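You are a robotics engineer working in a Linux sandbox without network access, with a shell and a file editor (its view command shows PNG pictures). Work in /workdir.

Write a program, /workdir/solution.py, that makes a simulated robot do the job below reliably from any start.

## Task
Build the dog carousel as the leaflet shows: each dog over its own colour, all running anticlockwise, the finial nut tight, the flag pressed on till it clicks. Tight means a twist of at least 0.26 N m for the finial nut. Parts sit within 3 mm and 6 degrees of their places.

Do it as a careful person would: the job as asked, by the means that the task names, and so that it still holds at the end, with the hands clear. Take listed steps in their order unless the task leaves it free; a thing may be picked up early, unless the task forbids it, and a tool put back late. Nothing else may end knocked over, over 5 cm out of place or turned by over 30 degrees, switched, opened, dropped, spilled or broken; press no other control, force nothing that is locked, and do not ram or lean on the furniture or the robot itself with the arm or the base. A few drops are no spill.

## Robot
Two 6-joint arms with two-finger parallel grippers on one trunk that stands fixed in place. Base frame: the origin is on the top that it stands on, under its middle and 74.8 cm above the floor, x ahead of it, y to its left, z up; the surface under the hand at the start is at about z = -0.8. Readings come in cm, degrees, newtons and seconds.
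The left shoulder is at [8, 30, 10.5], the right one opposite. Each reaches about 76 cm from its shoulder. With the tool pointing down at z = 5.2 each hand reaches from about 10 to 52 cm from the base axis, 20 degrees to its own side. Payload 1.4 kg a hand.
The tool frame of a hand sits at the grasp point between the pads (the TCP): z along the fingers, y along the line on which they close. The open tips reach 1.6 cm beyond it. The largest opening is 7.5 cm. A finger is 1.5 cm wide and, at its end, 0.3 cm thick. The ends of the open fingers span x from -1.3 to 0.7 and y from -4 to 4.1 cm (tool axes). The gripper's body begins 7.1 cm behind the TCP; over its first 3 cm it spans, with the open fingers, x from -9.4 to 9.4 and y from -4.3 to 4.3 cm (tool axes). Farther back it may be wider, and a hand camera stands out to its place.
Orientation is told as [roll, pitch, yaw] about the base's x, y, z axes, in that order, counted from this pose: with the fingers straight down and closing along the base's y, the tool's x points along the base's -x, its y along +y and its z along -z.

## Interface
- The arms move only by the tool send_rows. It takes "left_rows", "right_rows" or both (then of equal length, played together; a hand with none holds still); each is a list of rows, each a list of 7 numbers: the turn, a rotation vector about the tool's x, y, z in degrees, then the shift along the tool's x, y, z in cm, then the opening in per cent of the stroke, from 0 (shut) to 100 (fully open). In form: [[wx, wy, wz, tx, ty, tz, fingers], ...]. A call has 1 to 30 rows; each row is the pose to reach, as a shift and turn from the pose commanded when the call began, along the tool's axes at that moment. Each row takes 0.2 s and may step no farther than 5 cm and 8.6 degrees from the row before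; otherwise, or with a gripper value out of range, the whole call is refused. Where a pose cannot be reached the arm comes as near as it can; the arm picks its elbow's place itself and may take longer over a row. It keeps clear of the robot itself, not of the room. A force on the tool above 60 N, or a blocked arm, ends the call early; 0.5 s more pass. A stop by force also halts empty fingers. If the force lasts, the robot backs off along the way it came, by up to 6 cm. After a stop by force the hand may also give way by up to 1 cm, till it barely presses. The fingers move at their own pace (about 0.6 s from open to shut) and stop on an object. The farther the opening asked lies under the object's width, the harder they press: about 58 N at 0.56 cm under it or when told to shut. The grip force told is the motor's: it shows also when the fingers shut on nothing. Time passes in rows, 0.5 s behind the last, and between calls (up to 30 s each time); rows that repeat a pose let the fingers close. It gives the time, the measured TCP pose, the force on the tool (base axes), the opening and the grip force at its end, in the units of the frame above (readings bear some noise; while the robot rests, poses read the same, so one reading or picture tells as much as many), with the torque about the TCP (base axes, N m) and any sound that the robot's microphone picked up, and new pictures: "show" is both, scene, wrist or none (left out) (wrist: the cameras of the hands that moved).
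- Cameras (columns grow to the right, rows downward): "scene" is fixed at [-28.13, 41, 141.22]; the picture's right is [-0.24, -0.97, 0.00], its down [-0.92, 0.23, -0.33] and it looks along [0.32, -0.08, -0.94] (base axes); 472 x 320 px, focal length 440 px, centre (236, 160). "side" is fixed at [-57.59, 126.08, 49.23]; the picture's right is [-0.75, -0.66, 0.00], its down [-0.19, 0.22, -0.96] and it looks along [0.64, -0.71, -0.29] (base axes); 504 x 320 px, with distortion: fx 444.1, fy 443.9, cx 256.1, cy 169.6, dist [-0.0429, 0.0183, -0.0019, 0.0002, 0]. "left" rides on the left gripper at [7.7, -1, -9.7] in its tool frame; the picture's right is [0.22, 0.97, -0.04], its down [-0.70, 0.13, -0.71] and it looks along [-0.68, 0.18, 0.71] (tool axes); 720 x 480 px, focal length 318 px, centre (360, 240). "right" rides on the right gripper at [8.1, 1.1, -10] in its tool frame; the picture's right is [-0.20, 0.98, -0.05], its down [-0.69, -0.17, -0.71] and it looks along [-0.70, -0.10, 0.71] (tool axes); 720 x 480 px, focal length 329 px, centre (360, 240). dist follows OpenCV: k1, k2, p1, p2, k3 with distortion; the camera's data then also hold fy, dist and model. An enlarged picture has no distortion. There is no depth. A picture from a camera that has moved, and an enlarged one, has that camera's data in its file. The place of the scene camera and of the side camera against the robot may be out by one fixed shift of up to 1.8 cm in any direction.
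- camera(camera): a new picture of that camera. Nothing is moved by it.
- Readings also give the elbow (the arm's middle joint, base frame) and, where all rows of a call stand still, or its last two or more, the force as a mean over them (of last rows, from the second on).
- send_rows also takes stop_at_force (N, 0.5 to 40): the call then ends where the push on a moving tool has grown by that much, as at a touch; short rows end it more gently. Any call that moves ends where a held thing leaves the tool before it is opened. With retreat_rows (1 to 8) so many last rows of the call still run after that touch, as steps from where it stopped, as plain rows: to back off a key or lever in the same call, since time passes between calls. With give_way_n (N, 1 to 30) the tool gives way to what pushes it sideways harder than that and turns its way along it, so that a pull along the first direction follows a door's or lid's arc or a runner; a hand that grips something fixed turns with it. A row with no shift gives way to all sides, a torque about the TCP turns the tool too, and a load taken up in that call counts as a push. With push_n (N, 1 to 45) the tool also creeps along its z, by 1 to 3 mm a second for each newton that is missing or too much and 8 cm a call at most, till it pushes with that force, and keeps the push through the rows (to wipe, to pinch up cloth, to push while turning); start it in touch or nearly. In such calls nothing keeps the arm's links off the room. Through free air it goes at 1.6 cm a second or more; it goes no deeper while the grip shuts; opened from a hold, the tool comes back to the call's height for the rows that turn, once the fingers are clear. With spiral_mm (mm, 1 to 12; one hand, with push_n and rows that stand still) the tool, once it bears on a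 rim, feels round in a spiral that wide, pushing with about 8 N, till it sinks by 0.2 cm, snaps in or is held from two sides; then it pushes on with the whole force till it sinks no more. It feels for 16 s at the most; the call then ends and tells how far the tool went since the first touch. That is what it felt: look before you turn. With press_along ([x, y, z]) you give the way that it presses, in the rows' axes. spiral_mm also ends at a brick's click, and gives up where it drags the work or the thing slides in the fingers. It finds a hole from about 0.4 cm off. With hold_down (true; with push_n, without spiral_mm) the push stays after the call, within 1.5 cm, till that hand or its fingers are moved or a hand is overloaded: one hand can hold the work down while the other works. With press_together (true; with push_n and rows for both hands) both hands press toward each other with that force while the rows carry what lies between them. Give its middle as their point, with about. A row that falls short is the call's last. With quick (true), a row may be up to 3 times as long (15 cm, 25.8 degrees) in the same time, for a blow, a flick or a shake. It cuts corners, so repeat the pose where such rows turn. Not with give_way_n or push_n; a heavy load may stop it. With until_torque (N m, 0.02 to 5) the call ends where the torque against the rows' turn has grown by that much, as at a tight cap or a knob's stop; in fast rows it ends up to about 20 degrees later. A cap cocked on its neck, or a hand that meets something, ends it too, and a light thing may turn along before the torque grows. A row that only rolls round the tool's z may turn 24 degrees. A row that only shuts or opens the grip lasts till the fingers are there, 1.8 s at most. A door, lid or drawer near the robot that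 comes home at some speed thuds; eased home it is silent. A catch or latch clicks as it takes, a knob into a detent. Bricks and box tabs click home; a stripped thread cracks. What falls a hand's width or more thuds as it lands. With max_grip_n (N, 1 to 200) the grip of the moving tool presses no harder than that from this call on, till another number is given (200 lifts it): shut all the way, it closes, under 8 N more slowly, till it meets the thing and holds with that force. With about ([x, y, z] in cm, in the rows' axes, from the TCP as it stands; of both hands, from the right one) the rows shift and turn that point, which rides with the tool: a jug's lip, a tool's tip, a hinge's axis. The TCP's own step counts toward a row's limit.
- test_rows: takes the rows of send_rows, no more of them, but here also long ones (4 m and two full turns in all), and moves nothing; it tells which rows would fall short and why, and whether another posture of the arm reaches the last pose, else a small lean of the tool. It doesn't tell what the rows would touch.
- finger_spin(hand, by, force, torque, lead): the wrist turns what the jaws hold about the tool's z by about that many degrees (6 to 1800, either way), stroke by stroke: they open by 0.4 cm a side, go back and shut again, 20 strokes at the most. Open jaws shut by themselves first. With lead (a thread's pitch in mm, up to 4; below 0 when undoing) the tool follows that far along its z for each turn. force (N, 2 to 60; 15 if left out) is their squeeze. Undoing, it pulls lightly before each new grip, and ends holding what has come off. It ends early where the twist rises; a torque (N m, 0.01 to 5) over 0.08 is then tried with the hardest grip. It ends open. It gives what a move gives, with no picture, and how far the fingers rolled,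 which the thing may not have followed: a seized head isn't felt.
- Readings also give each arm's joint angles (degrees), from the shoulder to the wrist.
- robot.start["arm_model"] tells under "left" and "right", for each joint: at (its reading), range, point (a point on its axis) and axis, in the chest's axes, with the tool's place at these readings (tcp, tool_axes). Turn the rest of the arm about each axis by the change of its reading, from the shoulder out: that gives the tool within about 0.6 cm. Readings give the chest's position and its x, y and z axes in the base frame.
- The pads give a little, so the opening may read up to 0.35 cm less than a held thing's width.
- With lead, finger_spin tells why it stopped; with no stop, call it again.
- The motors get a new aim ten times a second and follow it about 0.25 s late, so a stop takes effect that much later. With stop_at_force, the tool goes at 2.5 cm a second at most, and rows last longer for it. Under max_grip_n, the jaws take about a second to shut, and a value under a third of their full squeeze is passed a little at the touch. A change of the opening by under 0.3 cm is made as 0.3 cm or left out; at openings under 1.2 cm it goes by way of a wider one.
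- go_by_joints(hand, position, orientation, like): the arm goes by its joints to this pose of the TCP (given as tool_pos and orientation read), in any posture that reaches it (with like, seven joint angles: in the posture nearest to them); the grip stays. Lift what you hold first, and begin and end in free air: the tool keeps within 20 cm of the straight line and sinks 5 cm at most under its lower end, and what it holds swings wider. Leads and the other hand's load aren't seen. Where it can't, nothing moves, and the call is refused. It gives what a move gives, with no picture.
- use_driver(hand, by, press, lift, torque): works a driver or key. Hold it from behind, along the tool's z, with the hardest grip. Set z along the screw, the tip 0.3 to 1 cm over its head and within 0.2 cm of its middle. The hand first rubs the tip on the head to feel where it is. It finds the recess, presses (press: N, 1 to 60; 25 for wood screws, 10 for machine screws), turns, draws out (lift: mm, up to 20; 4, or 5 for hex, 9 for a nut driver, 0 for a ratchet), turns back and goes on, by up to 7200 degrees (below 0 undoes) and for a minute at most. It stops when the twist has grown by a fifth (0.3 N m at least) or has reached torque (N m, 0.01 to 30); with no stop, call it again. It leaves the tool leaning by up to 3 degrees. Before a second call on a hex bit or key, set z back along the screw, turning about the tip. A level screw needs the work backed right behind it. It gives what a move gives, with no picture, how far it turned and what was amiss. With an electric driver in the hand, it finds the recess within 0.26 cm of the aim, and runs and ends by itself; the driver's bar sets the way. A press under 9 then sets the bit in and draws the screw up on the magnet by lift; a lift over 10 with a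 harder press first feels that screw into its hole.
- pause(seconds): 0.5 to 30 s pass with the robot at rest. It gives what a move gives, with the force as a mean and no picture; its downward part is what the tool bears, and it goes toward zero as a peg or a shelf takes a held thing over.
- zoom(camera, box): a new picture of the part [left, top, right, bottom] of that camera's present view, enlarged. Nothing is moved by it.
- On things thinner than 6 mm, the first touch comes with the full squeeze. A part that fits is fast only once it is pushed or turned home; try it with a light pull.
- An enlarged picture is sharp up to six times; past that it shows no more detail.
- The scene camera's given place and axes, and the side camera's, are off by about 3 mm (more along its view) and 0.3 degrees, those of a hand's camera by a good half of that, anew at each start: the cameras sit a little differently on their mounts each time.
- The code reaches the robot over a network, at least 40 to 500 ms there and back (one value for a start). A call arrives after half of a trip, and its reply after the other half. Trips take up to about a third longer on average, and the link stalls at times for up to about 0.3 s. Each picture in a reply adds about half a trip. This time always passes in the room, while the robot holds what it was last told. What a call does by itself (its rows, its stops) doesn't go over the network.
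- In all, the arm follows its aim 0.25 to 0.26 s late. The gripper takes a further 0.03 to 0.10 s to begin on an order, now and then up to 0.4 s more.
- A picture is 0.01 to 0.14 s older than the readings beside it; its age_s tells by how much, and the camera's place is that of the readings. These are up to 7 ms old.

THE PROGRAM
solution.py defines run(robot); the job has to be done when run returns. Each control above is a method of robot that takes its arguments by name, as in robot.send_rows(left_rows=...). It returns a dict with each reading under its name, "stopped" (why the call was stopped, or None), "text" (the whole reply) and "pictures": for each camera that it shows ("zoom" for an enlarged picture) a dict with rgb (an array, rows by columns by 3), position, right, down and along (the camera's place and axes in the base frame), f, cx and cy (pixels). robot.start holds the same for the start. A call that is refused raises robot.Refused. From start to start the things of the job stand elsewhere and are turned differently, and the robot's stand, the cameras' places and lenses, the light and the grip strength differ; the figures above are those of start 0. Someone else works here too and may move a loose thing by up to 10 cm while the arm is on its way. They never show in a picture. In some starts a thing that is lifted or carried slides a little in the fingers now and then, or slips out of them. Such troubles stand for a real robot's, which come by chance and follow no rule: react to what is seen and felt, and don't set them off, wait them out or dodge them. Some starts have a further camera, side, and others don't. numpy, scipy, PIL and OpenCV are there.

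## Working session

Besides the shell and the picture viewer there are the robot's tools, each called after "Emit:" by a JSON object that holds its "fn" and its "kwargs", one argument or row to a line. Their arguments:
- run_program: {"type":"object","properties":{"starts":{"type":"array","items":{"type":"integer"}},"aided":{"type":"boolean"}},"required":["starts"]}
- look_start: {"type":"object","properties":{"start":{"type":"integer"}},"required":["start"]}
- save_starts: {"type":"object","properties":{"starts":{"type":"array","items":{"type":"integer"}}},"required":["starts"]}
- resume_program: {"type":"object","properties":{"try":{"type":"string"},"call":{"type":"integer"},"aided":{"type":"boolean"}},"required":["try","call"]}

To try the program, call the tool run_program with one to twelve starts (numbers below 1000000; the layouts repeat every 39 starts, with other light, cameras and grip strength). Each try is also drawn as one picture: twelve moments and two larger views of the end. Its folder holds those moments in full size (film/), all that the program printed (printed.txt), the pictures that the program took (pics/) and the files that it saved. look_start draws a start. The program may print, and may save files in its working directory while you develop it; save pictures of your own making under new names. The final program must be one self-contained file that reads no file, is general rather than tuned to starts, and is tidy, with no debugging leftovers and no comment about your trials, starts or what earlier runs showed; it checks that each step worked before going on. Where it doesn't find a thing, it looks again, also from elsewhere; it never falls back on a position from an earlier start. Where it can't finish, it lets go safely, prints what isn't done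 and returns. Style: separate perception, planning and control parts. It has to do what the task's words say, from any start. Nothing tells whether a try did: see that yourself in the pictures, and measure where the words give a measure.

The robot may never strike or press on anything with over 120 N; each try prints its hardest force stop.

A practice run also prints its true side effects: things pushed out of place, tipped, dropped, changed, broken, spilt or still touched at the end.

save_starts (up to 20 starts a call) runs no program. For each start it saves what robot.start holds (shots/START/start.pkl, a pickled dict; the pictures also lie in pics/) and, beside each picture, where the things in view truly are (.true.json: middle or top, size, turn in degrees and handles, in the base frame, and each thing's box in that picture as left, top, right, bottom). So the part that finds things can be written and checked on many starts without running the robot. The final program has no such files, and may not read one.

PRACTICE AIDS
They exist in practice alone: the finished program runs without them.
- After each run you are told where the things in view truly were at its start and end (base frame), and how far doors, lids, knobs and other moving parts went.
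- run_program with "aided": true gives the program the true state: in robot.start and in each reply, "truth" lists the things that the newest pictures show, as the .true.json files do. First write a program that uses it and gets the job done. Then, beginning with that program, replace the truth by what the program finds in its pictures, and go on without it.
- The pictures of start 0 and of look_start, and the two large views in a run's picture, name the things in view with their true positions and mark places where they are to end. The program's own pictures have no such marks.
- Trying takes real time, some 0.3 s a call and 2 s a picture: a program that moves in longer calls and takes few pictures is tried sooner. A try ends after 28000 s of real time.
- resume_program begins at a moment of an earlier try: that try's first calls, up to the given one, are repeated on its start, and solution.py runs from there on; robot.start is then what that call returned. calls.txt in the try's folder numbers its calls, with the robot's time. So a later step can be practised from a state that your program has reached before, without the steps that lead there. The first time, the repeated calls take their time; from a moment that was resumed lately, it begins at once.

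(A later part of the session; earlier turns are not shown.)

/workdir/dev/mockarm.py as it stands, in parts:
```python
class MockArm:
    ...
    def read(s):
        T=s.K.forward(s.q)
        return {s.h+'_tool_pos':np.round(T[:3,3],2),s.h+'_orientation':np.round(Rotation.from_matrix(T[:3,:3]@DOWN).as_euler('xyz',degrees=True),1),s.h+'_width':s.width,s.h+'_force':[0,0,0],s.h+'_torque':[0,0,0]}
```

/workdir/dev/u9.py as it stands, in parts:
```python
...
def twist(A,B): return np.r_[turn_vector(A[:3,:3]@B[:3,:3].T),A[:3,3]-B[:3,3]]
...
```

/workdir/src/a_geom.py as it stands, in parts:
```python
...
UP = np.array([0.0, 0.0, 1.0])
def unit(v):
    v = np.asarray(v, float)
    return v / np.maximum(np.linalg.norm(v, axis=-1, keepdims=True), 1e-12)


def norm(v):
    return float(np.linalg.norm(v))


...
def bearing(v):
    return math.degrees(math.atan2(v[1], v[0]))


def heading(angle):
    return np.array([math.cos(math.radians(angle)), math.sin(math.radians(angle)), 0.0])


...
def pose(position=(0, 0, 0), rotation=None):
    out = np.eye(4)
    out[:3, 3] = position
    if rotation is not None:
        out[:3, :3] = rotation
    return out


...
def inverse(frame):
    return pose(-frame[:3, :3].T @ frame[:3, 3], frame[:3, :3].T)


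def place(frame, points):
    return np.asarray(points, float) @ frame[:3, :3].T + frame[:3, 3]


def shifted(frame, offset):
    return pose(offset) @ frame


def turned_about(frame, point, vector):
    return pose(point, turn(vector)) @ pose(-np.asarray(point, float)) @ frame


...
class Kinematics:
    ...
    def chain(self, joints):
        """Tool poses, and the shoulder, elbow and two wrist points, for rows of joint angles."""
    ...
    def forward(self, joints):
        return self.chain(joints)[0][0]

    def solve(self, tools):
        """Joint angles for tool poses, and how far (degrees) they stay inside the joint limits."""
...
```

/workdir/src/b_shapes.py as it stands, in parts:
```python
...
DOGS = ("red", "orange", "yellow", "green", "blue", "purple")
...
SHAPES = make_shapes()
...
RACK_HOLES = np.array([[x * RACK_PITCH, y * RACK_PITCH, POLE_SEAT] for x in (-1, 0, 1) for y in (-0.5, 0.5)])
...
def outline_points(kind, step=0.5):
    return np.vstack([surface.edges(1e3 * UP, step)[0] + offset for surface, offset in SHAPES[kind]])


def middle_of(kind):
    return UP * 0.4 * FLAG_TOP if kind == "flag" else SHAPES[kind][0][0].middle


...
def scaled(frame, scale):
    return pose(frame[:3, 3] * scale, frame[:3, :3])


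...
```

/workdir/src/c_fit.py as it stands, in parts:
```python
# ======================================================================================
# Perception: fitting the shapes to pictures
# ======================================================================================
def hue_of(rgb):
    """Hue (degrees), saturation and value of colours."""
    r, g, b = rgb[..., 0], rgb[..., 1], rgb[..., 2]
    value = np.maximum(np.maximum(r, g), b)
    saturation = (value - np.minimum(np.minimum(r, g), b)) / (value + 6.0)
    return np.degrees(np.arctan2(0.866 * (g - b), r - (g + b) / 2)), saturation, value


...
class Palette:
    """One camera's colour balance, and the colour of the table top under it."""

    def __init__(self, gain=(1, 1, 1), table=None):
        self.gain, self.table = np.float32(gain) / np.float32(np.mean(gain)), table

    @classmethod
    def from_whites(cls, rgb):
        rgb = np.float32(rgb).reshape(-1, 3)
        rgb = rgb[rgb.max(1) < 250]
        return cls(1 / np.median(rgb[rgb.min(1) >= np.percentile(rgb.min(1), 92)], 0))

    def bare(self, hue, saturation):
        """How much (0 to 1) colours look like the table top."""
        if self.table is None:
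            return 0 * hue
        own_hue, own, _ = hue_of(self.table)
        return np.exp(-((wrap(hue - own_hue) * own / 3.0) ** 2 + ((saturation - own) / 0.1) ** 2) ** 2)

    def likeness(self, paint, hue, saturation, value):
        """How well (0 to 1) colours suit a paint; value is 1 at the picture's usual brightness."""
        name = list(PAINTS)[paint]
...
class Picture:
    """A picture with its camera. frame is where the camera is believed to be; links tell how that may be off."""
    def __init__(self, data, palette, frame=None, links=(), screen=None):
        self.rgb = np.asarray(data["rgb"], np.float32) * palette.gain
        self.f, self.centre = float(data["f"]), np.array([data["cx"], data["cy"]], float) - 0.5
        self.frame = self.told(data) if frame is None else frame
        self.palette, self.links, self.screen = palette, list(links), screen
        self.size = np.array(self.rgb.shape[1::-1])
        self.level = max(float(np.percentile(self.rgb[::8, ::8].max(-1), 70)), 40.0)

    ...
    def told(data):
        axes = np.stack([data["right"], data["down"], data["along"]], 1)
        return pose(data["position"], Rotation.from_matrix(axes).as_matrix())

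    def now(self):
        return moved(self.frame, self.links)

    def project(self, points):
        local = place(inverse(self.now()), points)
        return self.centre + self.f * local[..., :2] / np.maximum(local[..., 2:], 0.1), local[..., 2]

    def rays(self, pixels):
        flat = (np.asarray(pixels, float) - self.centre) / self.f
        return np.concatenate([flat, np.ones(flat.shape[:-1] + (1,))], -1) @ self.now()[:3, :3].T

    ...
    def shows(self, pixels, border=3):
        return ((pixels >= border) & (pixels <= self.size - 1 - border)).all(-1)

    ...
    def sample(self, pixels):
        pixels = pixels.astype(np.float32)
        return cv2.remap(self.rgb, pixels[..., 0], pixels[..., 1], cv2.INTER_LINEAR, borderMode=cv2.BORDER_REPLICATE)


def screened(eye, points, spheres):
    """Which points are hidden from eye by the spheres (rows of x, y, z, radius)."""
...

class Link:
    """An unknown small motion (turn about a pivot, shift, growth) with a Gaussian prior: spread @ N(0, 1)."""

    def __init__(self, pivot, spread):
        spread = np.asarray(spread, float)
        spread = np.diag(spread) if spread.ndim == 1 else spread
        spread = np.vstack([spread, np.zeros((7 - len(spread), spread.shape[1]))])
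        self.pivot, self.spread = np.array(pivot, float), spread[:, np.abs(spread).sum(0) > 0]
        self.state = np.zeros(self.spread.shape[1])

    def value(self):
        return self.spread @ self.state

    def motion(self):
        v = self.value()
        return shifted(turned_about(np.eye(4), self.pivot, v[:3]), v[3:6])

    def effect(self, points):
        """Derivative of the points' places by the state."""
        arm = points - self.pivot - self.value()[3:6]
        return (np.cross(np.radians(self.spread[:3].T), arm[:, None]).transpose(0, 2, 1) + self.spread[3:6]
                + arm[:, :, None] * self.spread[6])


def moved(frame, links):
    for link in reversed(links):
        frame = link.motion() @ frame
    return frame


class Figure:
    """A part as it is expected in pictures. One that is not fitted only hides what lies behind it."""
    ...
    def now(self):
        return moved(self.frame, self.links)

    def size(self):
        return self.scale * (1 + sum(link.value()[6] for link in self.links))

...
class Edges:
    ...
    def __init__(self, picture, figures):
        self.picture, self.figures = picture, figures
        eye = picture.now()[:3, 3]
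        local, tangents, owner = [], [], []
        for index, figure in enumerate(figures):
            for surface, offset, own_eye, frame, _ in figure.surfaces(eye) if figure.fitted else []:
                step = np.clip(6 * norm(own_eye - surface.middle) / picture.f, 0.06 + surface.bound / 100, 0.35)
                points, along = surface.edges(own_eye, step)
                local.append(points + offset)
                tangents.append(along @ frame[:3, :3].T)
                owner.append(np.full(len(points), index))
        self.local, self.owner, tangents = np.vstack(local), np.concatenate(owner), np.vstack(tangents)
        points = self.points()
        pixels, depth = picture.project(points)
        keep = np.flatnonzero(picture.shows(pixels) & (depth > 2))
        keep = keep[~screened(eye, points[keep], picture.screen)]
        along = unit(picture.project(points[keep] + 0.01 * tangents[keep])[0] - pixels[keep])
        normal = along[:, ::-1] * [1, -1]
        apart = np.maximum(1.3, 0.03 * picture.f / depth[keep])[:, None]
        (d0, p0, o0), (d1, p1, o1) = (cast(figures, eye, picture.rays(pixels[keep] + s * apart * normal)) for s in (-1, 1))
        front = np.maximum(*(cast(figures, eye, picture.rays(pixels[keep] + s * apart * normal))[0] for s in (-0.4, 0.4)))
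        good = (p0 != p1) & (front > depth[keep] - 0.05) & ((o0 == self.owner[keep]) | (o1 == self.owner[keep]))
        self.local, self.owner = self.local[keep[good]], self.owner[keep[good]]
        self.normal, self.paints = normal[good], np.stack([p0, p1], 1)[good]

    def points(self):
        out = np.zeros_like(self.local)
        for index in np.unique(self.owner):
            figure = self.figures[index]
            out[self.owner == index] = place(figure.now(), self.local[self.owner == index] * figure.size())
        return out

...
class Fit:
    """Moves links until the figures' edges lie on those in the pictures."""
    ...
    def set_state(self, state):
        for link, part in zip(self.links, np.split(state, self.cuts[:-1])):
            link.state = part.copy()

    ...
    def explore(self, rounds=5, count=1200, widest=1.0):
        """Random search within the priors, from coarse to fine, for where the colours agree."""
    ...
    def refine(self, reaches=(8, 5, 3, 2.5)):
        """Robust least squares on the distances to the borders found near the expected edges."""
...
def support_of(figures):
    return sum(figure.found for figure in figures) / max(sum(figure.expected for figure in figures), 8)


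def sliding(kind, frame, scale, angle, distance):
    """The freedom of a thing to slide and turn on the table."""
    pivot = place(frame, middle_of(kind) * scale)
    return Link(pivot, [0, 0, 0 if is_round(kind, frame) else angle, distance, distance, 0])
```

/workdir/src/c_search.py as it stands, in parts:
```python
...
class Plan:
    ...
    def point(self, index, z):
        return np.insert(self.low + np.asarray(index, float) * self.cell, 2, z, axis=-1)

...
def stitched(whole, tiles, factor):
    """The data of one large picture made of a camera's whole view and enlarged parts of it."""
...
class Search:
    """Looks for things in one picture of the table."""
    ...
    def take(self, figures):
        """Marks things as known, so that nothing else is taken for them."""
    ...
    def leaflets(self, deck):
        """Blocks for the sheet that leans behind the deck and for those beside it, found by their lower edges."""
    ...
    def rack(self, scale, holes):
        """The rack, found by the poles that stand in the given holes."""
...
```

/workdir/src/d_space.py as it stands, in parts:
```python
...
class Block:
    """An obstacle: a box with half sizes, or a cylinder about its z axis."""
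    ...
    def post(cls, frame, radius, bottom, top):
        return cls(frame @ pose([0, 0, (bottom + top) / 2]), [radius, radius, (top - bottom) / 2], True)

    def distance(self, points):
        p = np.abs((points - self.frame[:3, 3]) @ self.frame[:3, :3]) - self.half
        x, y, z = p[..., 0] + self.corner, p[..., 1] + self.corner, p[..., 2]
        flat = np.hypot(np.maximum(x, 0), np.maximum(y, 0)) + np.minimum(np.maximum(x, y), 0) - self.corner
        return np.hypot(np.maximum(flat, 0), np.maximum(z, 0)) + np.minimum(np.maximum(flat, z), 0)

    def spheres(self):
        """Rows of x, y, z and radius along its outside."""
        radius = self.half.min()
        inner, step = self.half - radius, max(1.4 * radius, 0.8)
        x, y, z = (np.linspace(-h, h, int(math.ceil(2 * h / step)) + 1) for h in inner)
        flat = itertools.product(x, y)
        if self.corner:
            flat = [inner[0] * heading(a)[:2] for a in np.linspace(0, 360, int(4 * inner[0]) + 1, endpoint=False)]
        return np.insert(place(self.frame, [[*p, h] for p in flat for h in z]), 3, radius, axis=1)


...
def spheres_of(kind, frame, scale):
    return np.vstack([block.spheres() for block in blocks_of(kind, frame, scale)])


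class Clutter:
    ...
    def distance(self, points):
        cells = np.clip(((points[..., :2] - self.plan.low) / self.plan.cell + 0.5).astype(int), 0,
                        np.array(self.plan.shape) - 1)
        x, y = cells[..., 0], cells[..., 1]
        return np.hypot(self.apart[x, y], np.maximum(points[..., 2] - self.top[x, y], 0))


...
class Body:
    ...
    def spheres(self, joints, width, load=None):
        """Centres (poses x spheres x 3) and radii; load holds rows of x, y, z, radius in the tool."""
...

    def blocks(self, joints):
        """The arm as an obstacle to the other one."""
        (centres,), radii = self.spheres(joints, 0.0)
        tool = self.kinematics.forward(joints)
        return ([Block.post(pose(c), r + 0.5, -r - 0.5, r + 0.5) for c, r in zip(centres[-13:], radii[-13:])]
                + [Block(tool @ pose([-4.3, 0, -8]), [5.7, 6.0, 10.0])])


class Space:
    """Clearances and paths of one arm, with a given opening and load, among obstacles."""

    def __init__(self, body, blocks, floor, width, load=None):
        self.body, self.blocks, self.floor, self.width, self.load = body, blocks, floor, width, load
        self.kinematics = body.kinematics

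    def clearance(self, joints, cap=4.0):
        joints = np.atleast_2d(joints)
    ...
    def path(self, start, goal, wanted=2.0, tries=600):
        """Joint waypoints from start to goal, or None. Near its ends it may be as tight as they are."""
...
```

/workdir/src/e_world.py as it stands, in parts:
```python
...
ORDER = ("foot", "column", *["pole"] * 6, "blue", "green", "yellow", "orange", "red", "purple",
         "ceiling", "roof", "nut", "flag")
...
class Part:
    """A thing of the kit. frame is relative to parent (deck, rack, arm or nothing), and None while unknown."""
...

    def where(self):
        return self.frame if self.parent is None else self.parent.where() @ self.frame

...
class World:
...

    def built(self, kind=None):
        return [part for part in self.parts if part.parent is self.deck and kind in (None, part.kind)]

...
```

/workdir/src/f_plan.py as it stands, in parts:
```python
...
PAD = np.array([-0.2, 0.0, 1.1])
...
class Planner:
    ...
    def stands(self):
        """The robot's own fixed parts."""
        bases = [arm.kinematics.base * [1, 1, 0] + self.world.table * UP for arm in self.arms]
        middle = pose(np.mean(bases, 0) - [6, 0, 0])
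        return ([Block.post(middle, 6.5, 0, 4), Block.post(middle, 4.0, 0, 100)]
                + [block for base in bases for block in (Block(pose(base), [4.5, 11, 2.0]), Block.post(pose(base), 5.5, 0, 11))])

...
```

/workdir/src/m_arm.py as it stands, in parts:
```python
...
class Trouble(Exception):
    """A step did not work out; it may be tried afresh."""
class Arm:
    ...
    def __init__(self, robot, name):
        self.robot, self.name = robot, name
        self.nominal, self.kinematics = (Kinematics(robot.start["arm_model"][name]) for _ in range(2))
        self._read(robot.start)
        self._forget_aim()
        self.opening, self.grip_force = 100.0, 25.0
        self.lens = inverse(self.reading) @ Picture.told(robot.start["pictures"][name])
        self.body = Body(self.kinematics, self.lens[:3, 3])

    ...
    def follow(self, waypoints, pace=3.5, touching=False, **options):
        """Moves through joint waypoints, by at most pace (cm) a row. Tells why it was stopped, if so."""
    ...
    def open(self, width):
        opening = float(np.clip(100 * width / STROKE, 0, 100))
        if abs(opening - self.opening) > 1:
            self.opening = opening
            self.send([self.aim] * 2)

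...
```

```bash
cd /workdir && python3 - <<'E'
s=open('src/e_world.py').read()
a=s.index('    def where(self):');b=s.index('    def built(')
s=s[:a]+'''    def known(self):
        return self.frame is not None and (not isinstance(self.parent, Part) or self.parent.known())

    def holder(self):
        return self.parent.holder() if isinstance(self.parent, Part) else self.parent

    def where(self):
        return self.frame if self.parent is None else self.parent.where() @ self.frame

    def put(self, frame, parent=None):
        self.frame, self.parent = frame if parent is None else inverse(parent.where()) @ frame, parent


class World:
    def __init__(self, table):
        self.table, self.scale = table, 0.97
        self.deck, self.rack = Part("deck"), Part("rack")
        self.parts = [Part(kind) for kind in ORDER]
        for slot, pole in enumerate(self.all("pole")):
            pole.frame, pole.parent, pole.slot = pose(RACK_HOLES[slot] * self.scale), self.rack, slot
        self.fixtures, self.clutter, self.area = [], [], None

    def all(self, *kinds):
        return [part for part in [self.deck, self.rack] + self.parts if part.kind in kinds or not kinds]

    def on(self, parent):
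        return [part for part in self.all() if part.parent is parent]

    def things(self, without=None):
        """Everything with a known place that no hand holds."""
        return [part for part in self.all() if part.known() and part.holder() is None
                and (without is None or without not in (part, part.parent))]

    def resize(self, scale):
        for pole in self.on(self.rack):
            pole.frame = scaled(pole.frame, scale / self.scale)
        self.scale = scale

'''+s[b:]
s=s.replace('''        return [part for part in self.parts if part.parent is self.deck and kind in (None, part.kind)]''','''        return [part for part in self.on(self.deck) if kind in (None, part.kind)]''')
open('src/e_world.py','w').write(s)

s=open('src/c_fit.py').read()
s=s.replace('''    def value(self):
        return self.spread @ self.state
''','''    @classmethod
    def along(cls, frame, spread):
        """A link whose spread is told in the axes of a frame."""
        return cls(frame[:3, 3], np.kron(np.eye(2), frame[:3, :3]) * spread)

    def value(self):
        return self.spread @ self.state
''')
open('src/c_fit.py','w').write(s)

s=open('src/d_space.py').read()
a=s.index('    def blocks(self, joints):');b=s.index('class Space')
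s=s[:a]+'''    def blocks(self, joints, margin):
        """The arm as an obstacle to the other one."""
        (centres,), radii = self.spheres(joints, 0.0)
        tool = self.kinematics.forward(joints)
        return ([Block.post(pose(c), r, -r, r) for c, r in zip(centres[-13:], radii[-13:] + margin)]
                + [Block(tool @ pose([-4.3, 0, -8]), np.array([5.2, 5.5, 9.6]) + margin)])


'''+s[b:]
open('src/d_space.py','w').write(s)

s=open('src/m_arm.py').read()
s=s.replace('''        self.lens = inverse(self.reading) @ Picture.told(robot.start["pictures"][name])
''','''        camera = robot.start["pictures"][name]
        self.lens = inverse(self.reading) @ Picture.told(camera)
        self.field = np.array([camera["cx"], camera["cy"]]) / camera["f"]
''')
s=s.replace('''    def spheres(self):
        centres, radii = self.body.spheres(self.joints, self.width)
''','''    def spheres(self, joints=None):
        centres, radii = self.body.spheres(self.joints if joints is None else joints, self.width)
''')
open('src/m_arm.py','w').write(s)
E
cat > src/c_vision.py <<'E'


# ======================================================================================
# Perception: taking pictures and measuring with them
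# ======================================================================================

SEARCH_ORDER = ("deck", "ceiling", "roof", "column", "rack", "foot", *DOGS, "nut", "flag", "pole")
ARM_ERROR = np.array([0.3, 0.3, 0.3, 0.2, 0.2, 0.2])


class Calibration:
    """Kalman filter for what an arm's readings leave out: joint offsets, base shift, camera shift, survey scale."""

    def __init__(self, arm, pivot, scale_spread):
        self.arm, self.pivot, self.state = arm, pivot, np.zeros(13)
        self.covariance = np.diag([1, 1, 1, 4, 3, 4.5, 1.5, 1.5, 1, 0.17, 0.17, 0.17, scale_spread]) ** 2

    def _tool(self, state, joints):
        tool = shifted(self.arm.nominal.forward(joints + state[:6]) @ pose(state[9:12]), state[6:9])
        return shifted(tool, state[12] * (tool[:3, 3] - self.pivot))

    def expected(self, joints):
        """The tool pose that the hand camera should tell, and its derivative by the state."""
        tool = self._tool(self.state, joints)
        return tool, np.stack([twist(self._tool(self.state + e, joints), tool) * 1e3 for e in np.eye(13) / 1e3], 1)

    def doubt(self, slope):
        return slope @ self.covariance @ slope.T + np.diag(ARM_ERROR ** 2)

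    def update(self, joints, seen, information):
        tool, slope = self.expected(joints)
        gain = self.covariance @ slope.T @ np.linalg.inv(self.doubt(slope) + np.linalg.inv(information + 1e-3 * np.eye(6)))
        self.state = self.state + gain @ twist(seen, tool)
        self.covariance = self.covariance - gain @ slope @ self.covariance
        self.arm.kinematics.offsets = self.state[:6]
        self.arm.kinematics.base = self.arm.nominal.base + self.state[6:9]


class Eyes:
    def __init__(self, robot, world, arms):
        self.robot, self.world, self.arms = robot, world, arms
        scene = robot.start["pictures"]["scene"]
        self.overhead = Picture.told(scene)
        self.palettes = {"scene": Palette.from_whites(scene["rgb"]), **{arm.name: Palette() for arm in arms}}
        self.table_colours = {arm.name: np.zeros((0, 3)) for arm in arms}
        self.album = []

    def scene(self, earlier=None):
        """A sharp picture from the scene camera and the mask of what the arms hide; earlier fills that in."""
        whole = self.robot.camera(camera="scene")["pictures"]["scene"]
        height, width = np.array(whole["rgb"].shape[:2]) / 3
        tiles = [self._zoom("scene", [x * width, y * height, (x + 1) * width, (y + 1) * height])
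                 for x in range(3) for y in range(3)]
        picture = Picture(stitched(whole, tiles, 3), self.palettes["scene"], self.overhead)
        hidden = covered(picture, np.vstack([arm.spheres() for arm in self.arms]) + [0, 0, 0, 2.5])
        if earlier:
            other, other_hidden = earlier
            both, fill = ~hidden & ~other_hidden, hidden & ~other_hidden
            picture.rgb[fill] = other.rgb[fill] * np.median((picture.rgb[both] + 1) / (other.rgb[both] + 1), 0)
            hidden &= other_hidden
        return picture, hidden

    def hand(self, arm, around=None, error=ARM_ERROR):
        """A picture from a hand camera, enlarged to show just the given points."""
        tool = arm.where()
        if around is None:
            data = self.robot.camera(camera=arm.name)["pictures"][arm.name]
        else:
            view = Picture(self.robot.start["pictures"][arm.name], Palette(), tool @ arm.lens)
            pixels = np.clip(view.project(around)[0], 0, view.size)
            half = view.size / 2 * np.clip(((np.ptp(pixels, axis=0) + 16) / view.size).max(), 1 / 6, 0.99)
            middle = np.clip((pixels.min(0) + pixels.max(0)) / 2, half, view.size - half)
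            data = self._zoom(arm.name, [*(middle - half), *(middle + half)])
        screen = np.vstack([other.spheres() for other in self.arms]) + [0, 0, 0, 0.2]
        return Picture(data, self.palettes[arm.name], tool @ arm.lens, [Link(tool[:3, 3], error)], screen)

    def _zoom(self, camera, box):
        return self.robot.zoom(camera=camera, box=[float(v) for v in box])["pictures"]["zoom"]

    def figures(self, links):
        """Figures of all known parts. links maps parts and arms to their links; what they move is fitted."""
        return {part: Figure(part.kind, part.where(), self.world.scale, links.get(part.parent, []) + links.get(part, []),
                             part in links or part.parent in links)
                for part in self.world.all() if part.known()}

    def lay_out(self, picture, hidden):
        """Finds the deck, the table's colour, the leaflets, the loose parts and what else lies about."""
        world = self.world
        deck = Search(picture, world.table, (5, -40), (65, 85), hidden).deck(world.scale, 0.03)
        if deck is None:
            return False
        world.deck.put(deck.now())
        world.resize(deck.size())
        middle = deck.now()[:3, 3]
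        before = middle + [r * heading(a) for r in range(9, 24, 2) for a in range(90, 271, 6)]
        colours = picture.sample(picture.project(before)[0][None])[0]
        picture.palette.table = np.median(colours[np.argsort(hue_of(colours)[1])[len(colours) // 4:]], 0)
        search = self._search(picture, hidden)
        world.fixtures = search.leaflets(middle)
        self.find(search)
        world.clutter = [search.clutter()]
        world.area = cv2.convexHull(np.float32([part.where()[:2, 3] + 4 * heading(a)[:2]
                                                for part in world.things() for a in range(0, 360, 45)]))[:, 0]
        return True

    def _search(self, picture, hidden):
        middle = self.world.deck.where()[:2, 3] if self.world.area is None else self.world.area.mean(0)
        search = Search(picture, self.world.table, middle - [55, 60], middle + [35, 60], hidden)
        search.walls = self.world.fixtures
        return search

    def find(self, search):
        """Looks for the things whose places are unknown."""
        world = self.world
        search.take(self.figures({}).values())
        for part in [part for kind in SEARCH_ORDER for part in world.all(kind) if part.frame is None]:
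            if part is world.deck:
                figure = search.deck(world.scale, 0)
            elif part is world.rack:
                figure = search.rack(world.scale, [pole.slot for pole in world.on(part)])
            else:
                figure = search.part(part.kind, world.scale)
            if figure:
                part.put(figure.now())
                search.take(f for f in self.figures({part: []}).values() if f.fitted)

    def calibrate(self, calibration):
        """Takes one look with a hand camera at the known things, and learns from it where the hand truly is."""
        arm = calibration.arm
        tool, slope = calibration.expected(arm.joints)
        picture = self.hand(arm)
        picture.frame, picture.links = tool @ arm.lens, [Link(tool[:3, 3], np.linalg.cholesky(1.5 * calibration.doubt(slope)))]
        self._balance(arm, picture)
        figures = list(self.figures({part: [] for part in self.world.on(None) if part is not self.world.rack}).values())
        Fit([picture], figures).explore(5, 1500).refine((10, 6, 4))
        tool, loose = moved(tool, picture.links), 10 * ARM_ERROR
        picture.rest([Link(tool[:3, 3], loose)])
        fit = Fit([picture], figures).refine((4, 3, 2.5))
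        if sum(figure.found for figure in figures) < 80 or support_of(figures) < 0.5:
            return False
        calibration.update(arm.joints, moved(tool, picture.links), fit.information / np.outer(loose, loose))
        picture.rest([])
        self.album.append(picture)
        return True

    def _balance(self, arm, picture):
        """Sets a hand camera's colour balance so that the table looks as it does to the scene camera."""
        clutter, table = self.world.clutter[0], self.palettes["scene"].table
        pixels, depth = picture.project(clutter.plan.point(np.argwhere(clutter.apart > 3)[::7], self.world.table))
        raw = picture.sample(pixels[None])[0][picture.shows(pixels) & (depth > 3)] / picture.palette.gain
        raw = raw[(raw.max(1) > 0.55 * picture.level) & (raw.max(1) < 250)]
        seen = self.table_colours[arm.name] = np.vstack([self.table_colours[arm.name], raw / raw.sum(1, keepdims=True)])
        if len(seen) > 20:
            palette = self.palettes[arm.name] = Palette(table / np.median(seen, 0), table)
            picture.rgb, picture.palette = picture.rgb * palette.gain / picture.palette.gain, palette

    def adopt(self, calibration):
        """Takes over the camera shift and the true scale that a calibration has found."""
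        factor, pivot = 1 / (1 + calibration.state[12]), calibration.pivot

        def true(frame):
            return shifted(frame, (factor - 1) * (frame[:3, 3] - pivot))

        calibration.arm.lens = shifted(calibration.arm.lens, calibration.state[9:12])
        self.overhead = true(self.overhead)
        self.world.resize(self.world.scale * factor)
        for item in self.album + [part for part in self.world.on(None) if part.known()]:
            item.frame = true(item.frame)

    def review(self):
        """Makes the loose parts' poses exact with the pictures of the calibration, which show them from many sides."""
        for part in self.world.on(None):
            views = [(p, *p.project(part.where()[:3, 3])) for p in self.album if part.known()]
            near = sorted((view for view in views if view[0].shows(view[1], 25) and view[2] > 5), key=lambda v: v[2])
            if near:
                self._refit(part, [view[0] for view in near[:5]], 0.15, 1)
        self.album = []

    def _refit(self, part, pictures, doubt, rounds):
        """Fits a thing on the table anew, dogs in both headings. Tells whether it was seen."""
        frame, scale = part.where(), self.world.scale
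        guesses = [frame] + [turned_about(frame, place(frame, middle_of(part.kind) * scale), 180 * UP)] * (part.kind in DOGS)
        results = []
        for guess in guesses:
            part.put(guess)
            link = sliding(part.kind, guess, scale, 50 * doubt / max(SHAPES[part.kind][0][0].bound, 2.5), doubt)
            figures = self.figures({part: [link]})
            fit = Fit(pictures, list(figures.values()))
            fit.set_state(0 * fit.state())
            fit.explore(rounds, 400).refine()
            results.append((support_of(figures.values()), figures[part].now(), fit, fit.state()))
        support, seen, fit, state = max(results, key=lambda result: result[0])
        fit.set_state(state)
        part.put(seen if support > 0.35 else frame)
        return support > 0.35

    def locate(self, arm, part):
        """The pose of a loose part in terms of this arm's calibration, or None if it is not where it was."""
        picture = self.hand(arm)
        if not self._refit(part.parent or part, [picture], 0.4, 3):
            return None
        frame = part.where()
        if part.parent:
            figures = self.figures({part.parent: [], part: [Link(frame[:3, 3], [0.8, 0.8, 0, 0.04, 0.04, 0])]})
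            Fit([picture], list(figures.values())).refine((5, 2.5))
            frame = figures[part].now()
        return inverse(picture.links[0].motion()) @ frame

    def measure(self, arm, part, pictures, pole=None, doubt=1.0):
        """Fits the held part and the deck together. Gives the figures, and the motion from them to the arm's terms."""
        world, hand = self.world, pictures[0].links[0]
        links = {arm: [hand], world.deck: [sliding("deck", world.deck.where(), world.scale, 1.5 * doubt, 0.15 * doubt)],
                 part: [Link.along(arm.where() @ pose(PAD), doubt * np.array([1, 2, 1, 0.12, 0.12, 0.12]))]}
        if pole:
            links[pole] = [Link(pole.where()[:3, 3], [0.8, 0.8, 0, 0.02, 0.02, 0.05])]
        figures = self.figures(links)
        Fit(pictures, list(figures.values())).explore(3, 500).refine()
        part.frame = inverse(hand.motion() @ arm.where()) @ figures[part].now()
        world.deck.put(figures[world.deck].now())
        return figures, inverse(hand.motion())
E
python3 - <<'E'
s=open('/workdir/src/c_fit.py').read()
s=s.replace('''        self.palette, self.links, self.screen = palette, list(links), screen
''','''        self.palette, self.links = palette, list(links)
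        self.screen = None if screen is None else np.column_stack([place(inverse(self.frame), screen[:, :3]), screen[:, 3]])
''')
s=s.replace('''    def project(self, points):
        local = place(inverse(self.now()), points)''','''    def rest(self, links):
        """Takes the fitted pose for the believed one, with new links."""
        self.frame, self.links = self.now(), links

    def hides(self, points):
        return screened(np.zeros(3), place(inverse(self.now()), points), self.screen)

    def project(self, points):
        local = place(inverse(self.now()), points)''')
s=s.replace("keep = keep[~screened(eye, points[keep], picture.screen)]","keep = keep[~picture.hides(points[keep])]")
s=s.replace('''class Link:
''','''def covered(picture, spheres):
    """Mask of the pixels that spheres cover."""
    width, height = picture.size
    grid = np.stack(np.meshgrid(np.linspace(0, width, 120), np.linspace(0, height, 80)), -1).reshape(-1, 2)
    eye = picture.now()[:3, 3]
    mask = screened(eye, eye + 500 * picture.rays(grid), spheres).reshape(80, 120)
    return cv2.resize(np.float32(mask), (width, height)) > 0.3


class Link:
''')
open('/workdir/src/c_fit.py','w').write(s)
E
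cat > src/g_views.py <<'E'


# ======================================================================================
# Planning: from where to look
# ======================================================================================

ARM_GAP = 4.0


def postures(arm, point, count=12000):
    """Random joint angles with which the arm's camera sees a point past its fingers, and the camera's poses."""
    swing = arm.kinematics.sense * bearing(point - arm.kinematics.base)
    joints = np.random.default_rng(0).uniform([swing - 55, -45, 35, -20, 35, -108], [swing + 55, 65, 145, 85, 145, 108],
                                              (count, 6))
    cameras = arm.kinematics.chain(joints)[0] @ arm.lens
    seen = in_view(arm, cameras, point[None], 0.75, 1.0)[:, 0] & (cameras[:, 2, 3] > point[2])
    return joints[seen], cameras[seen]


def in_view(arm, cameras, points, share=0.95, margin=0.2):
    """For poses of a hand camera and for points: whether they are in the picture and clear of the fingers."""
    local = (points - cameras[:, None, :3, 3]) @ cameras[:, :3, :3]
    seen = (np.abs(local[..., :2]) < share * arm.field * local[..., 2:]).all(-1)
    hand = arm.spheres()[:-22:3]
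    hand = np.column_stack([place(inverse(arm.where() @ arm.lens), hand[:, :3]), hand[:, 3] + margin])
    seen[seen] = ~screened(np.zeros(3), local[seen], hand)
    return seen


def tour_postures(arm, space, world, count=120):
    """Safe postures from which an arm sees much of the kit from near by."""
    marks = np.vstack([place(part.where(), outline_points(part.kind)[::12] * world.scale)
                       for part in world.things() if part.kind not in ("pole", "rack")])
    targets = [part.where()[:3, 3] + 2 * UP for part in world.all("deck", "roof", "ceiling", "rack") if part.known()]
    joints, cameras = (np.concatenate(x) for x in zip(*(postures(arm, target, 5000) for target in targets)))
    far = np.linalg.norm(marks - cameras[:, None, :3, 3], axis=-1)
    worth = (in_view(arm, cameras, marks) / np.maximum(far, 25.0) ** 2).sum(1)
    best = np.argsort(-worth)[:8 * count]
    return joints[best[space.clearance(joints[best], 6.0) > 5.5][:count]]


def watch_posture(arm, space, point, other_eye, screen, blocks):
    """The posture from which an arm best sees a point across the line of sight of another camera, or None."""
    joints, cameras = postures(arm, point)
    here = arm.where() @ arm.lens
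    if in_view(arm, here[None], point[None], 0.8, 0.8)[0, 0]:
        joints, cameras = np.vstack([arm.joints, joints]), np.concatenate([here[None], cameras])
    sight = cameras[:, :3, 3] - point
    far, way = np.linalg.norm(sight, axis=1), unit(sight)
    travel = np.abs(joints - arm.joints).max(1)
    cost = (np.abs(far - 24) / 20 + 3 * (way @ unit(other_eye - point)) ** 2 + 2 * np.abs(way[:, 2] - 0.4)
            + travel / 200 + 0.4 * (travel > 0) + 4 * screened(point, cameras[:, :3, 3], screen + [0, 0, 0, 0.6]))
    for batch in np.array_split(np.argsort(cost), max(len(cost) // 150, 1)):
        lines = point + way[batch, None] * np.arange(2.0, 22.0, 0.7)[:, None]
        open_by = np.min([block.distance(lines).min(1) for block in blocks], 0, initial=0.8)
        total = cost[batch] + 2 * np.minimum(0.8 - open_by, 1.2) + np.where(space.clearance(joints[batch]) > 3, 0, np.inf)
        if len(batch) and np.isfinite(total.min()):
            return joints[batch[total.argmin()]]
    return None
E
cat > src/n_mover.py <<'E'


# ======================================================================================
# Control: both arms on their ways
# ======================================================================================

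class Mover:
    """Brings the arms from place to place, clear of the work and of each other."""

    PARKING = {"left": (112, 20), "right": (0, 35)}

    def __init__(self, world, planner, arms):
        self.world, self.planner, self.arms = world, planner, arms

    def other(self, arm):
        return self.arms[arm is self.arms[0]]

    def space(self, arm, beside=None):
        """The arm's free space, with the other arm as it stands or in the given postures."""
        other, held = self.other(arm), self.world.on(arm)
        load = spheres_of(held[0].kind, held[0].frame, self.world.scale) if held else None
        more = [block for joints in ([other.joints] if beside is None else beside)
                for block in other.body.blocks(joints, ARM_GAP)]
        return self.planner.space(arm, arm.width, load=load, more=more + self.world.clutter)

    def folded(self, arm, choice=0):
        return np.array([arm.kinematics.sense * self.PARKING[arm.name][choice], -25.0, 85.0, 70.0, 90.0, 0.0])

    def rise(self, arm):
        """Takes a hand straight up and folds the arm, high over anything that may stand on the table."""
        tool, route = arm.where(), []
        across = unit(np.cross(tool[:3, 3] - arm.kinematics.base, UP))
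        for height in np.arange(2.0, 31.0 - tool[2, 3], 2.0):
            joints, margin = arm.kinematics.solve([shifted(turned_about(tool, tool[:3, 3], lean * across), height * UP)
                                                   for lean in range(0, 80, 2)])
            route.append(joints[(margin > 2).argmax()])
        self.go(arm, route + [np.append(arm.joints[0], self.folded(arm)[1:])])

    def go(self, arm, route):
        stopped = arm.follow(route)
        if stopped:
            raise Trouble(f"the {arm.name} arm was stopped: {stopped}")

    def park(self, arm, choice=0):
        self.travel(arm, self.folded(arm, choice), False)

    def make_room(self, arm, postures):
        """Parks the other arm if it is in the way of these postures."""
        other = self.other(arm)
        blocks = other.body.blocks(other.joints, ARM_GAP)
        if Space(arm.body, blocks, -np.inf, arm.width).clearance(postures).min() < 2:
            self.park(other)

    def travel(self, arm, joints, may_park=True):
        if np.abs(joints - arm.joints).max() < 0.05:
            return
        if may_park:
            self.make_room(arm, np.linspace(arm.joints, joints, 12)[2:])
        route = self.space(arm).path(arm.joints, joints, tries=150)
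        if route is None and may_park:
            self.park(self.other(arm))
        route = route or self.space(arm).path(arm.joints, joints, 1.0)
        if route is None:
            raise Trouble(f"the {arm.name} arm has no free way")
        self.go(arm, route[1:])

    def watcher(self, arm, point, postures):
        """Brings the other arm's camera to bear on a point at which this arm works. Gives that arm, or None."""
        other = self.other(arm)
        joints = watch_posture(other, self.space(other, postures), point, place(arm.where(), arm.lens[:3, 3]),
                               arm.spheres(), self.world.blocks())
        if joints is None:
            return None
        try:
            self.travel(other, joints, False)
        except Trouble:
            return None
        return other
E
python3 - <<'E'
s=open('/workdir/src/f_plan.py').read()
s=s.replace('''        """The robot's own fixed parts."""''','''        """The robot's own fixed parts, and a fence on its right, where the cameras show too little."""''')
s=s.replace("return ([Block.post(middle, 6.5, 0, 4), Block.post(middle, 4.0, 0, 100)]","return ([Block.post(middle, 6.5, 0, 4), Block.post(middle, 4.0, 0, 100), Block(pose([30, -70, 0]), [60, 20, 90])]")
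open('/workdir/src/f_plan.py','w').write(s)
E
```

```text
(no output)
```

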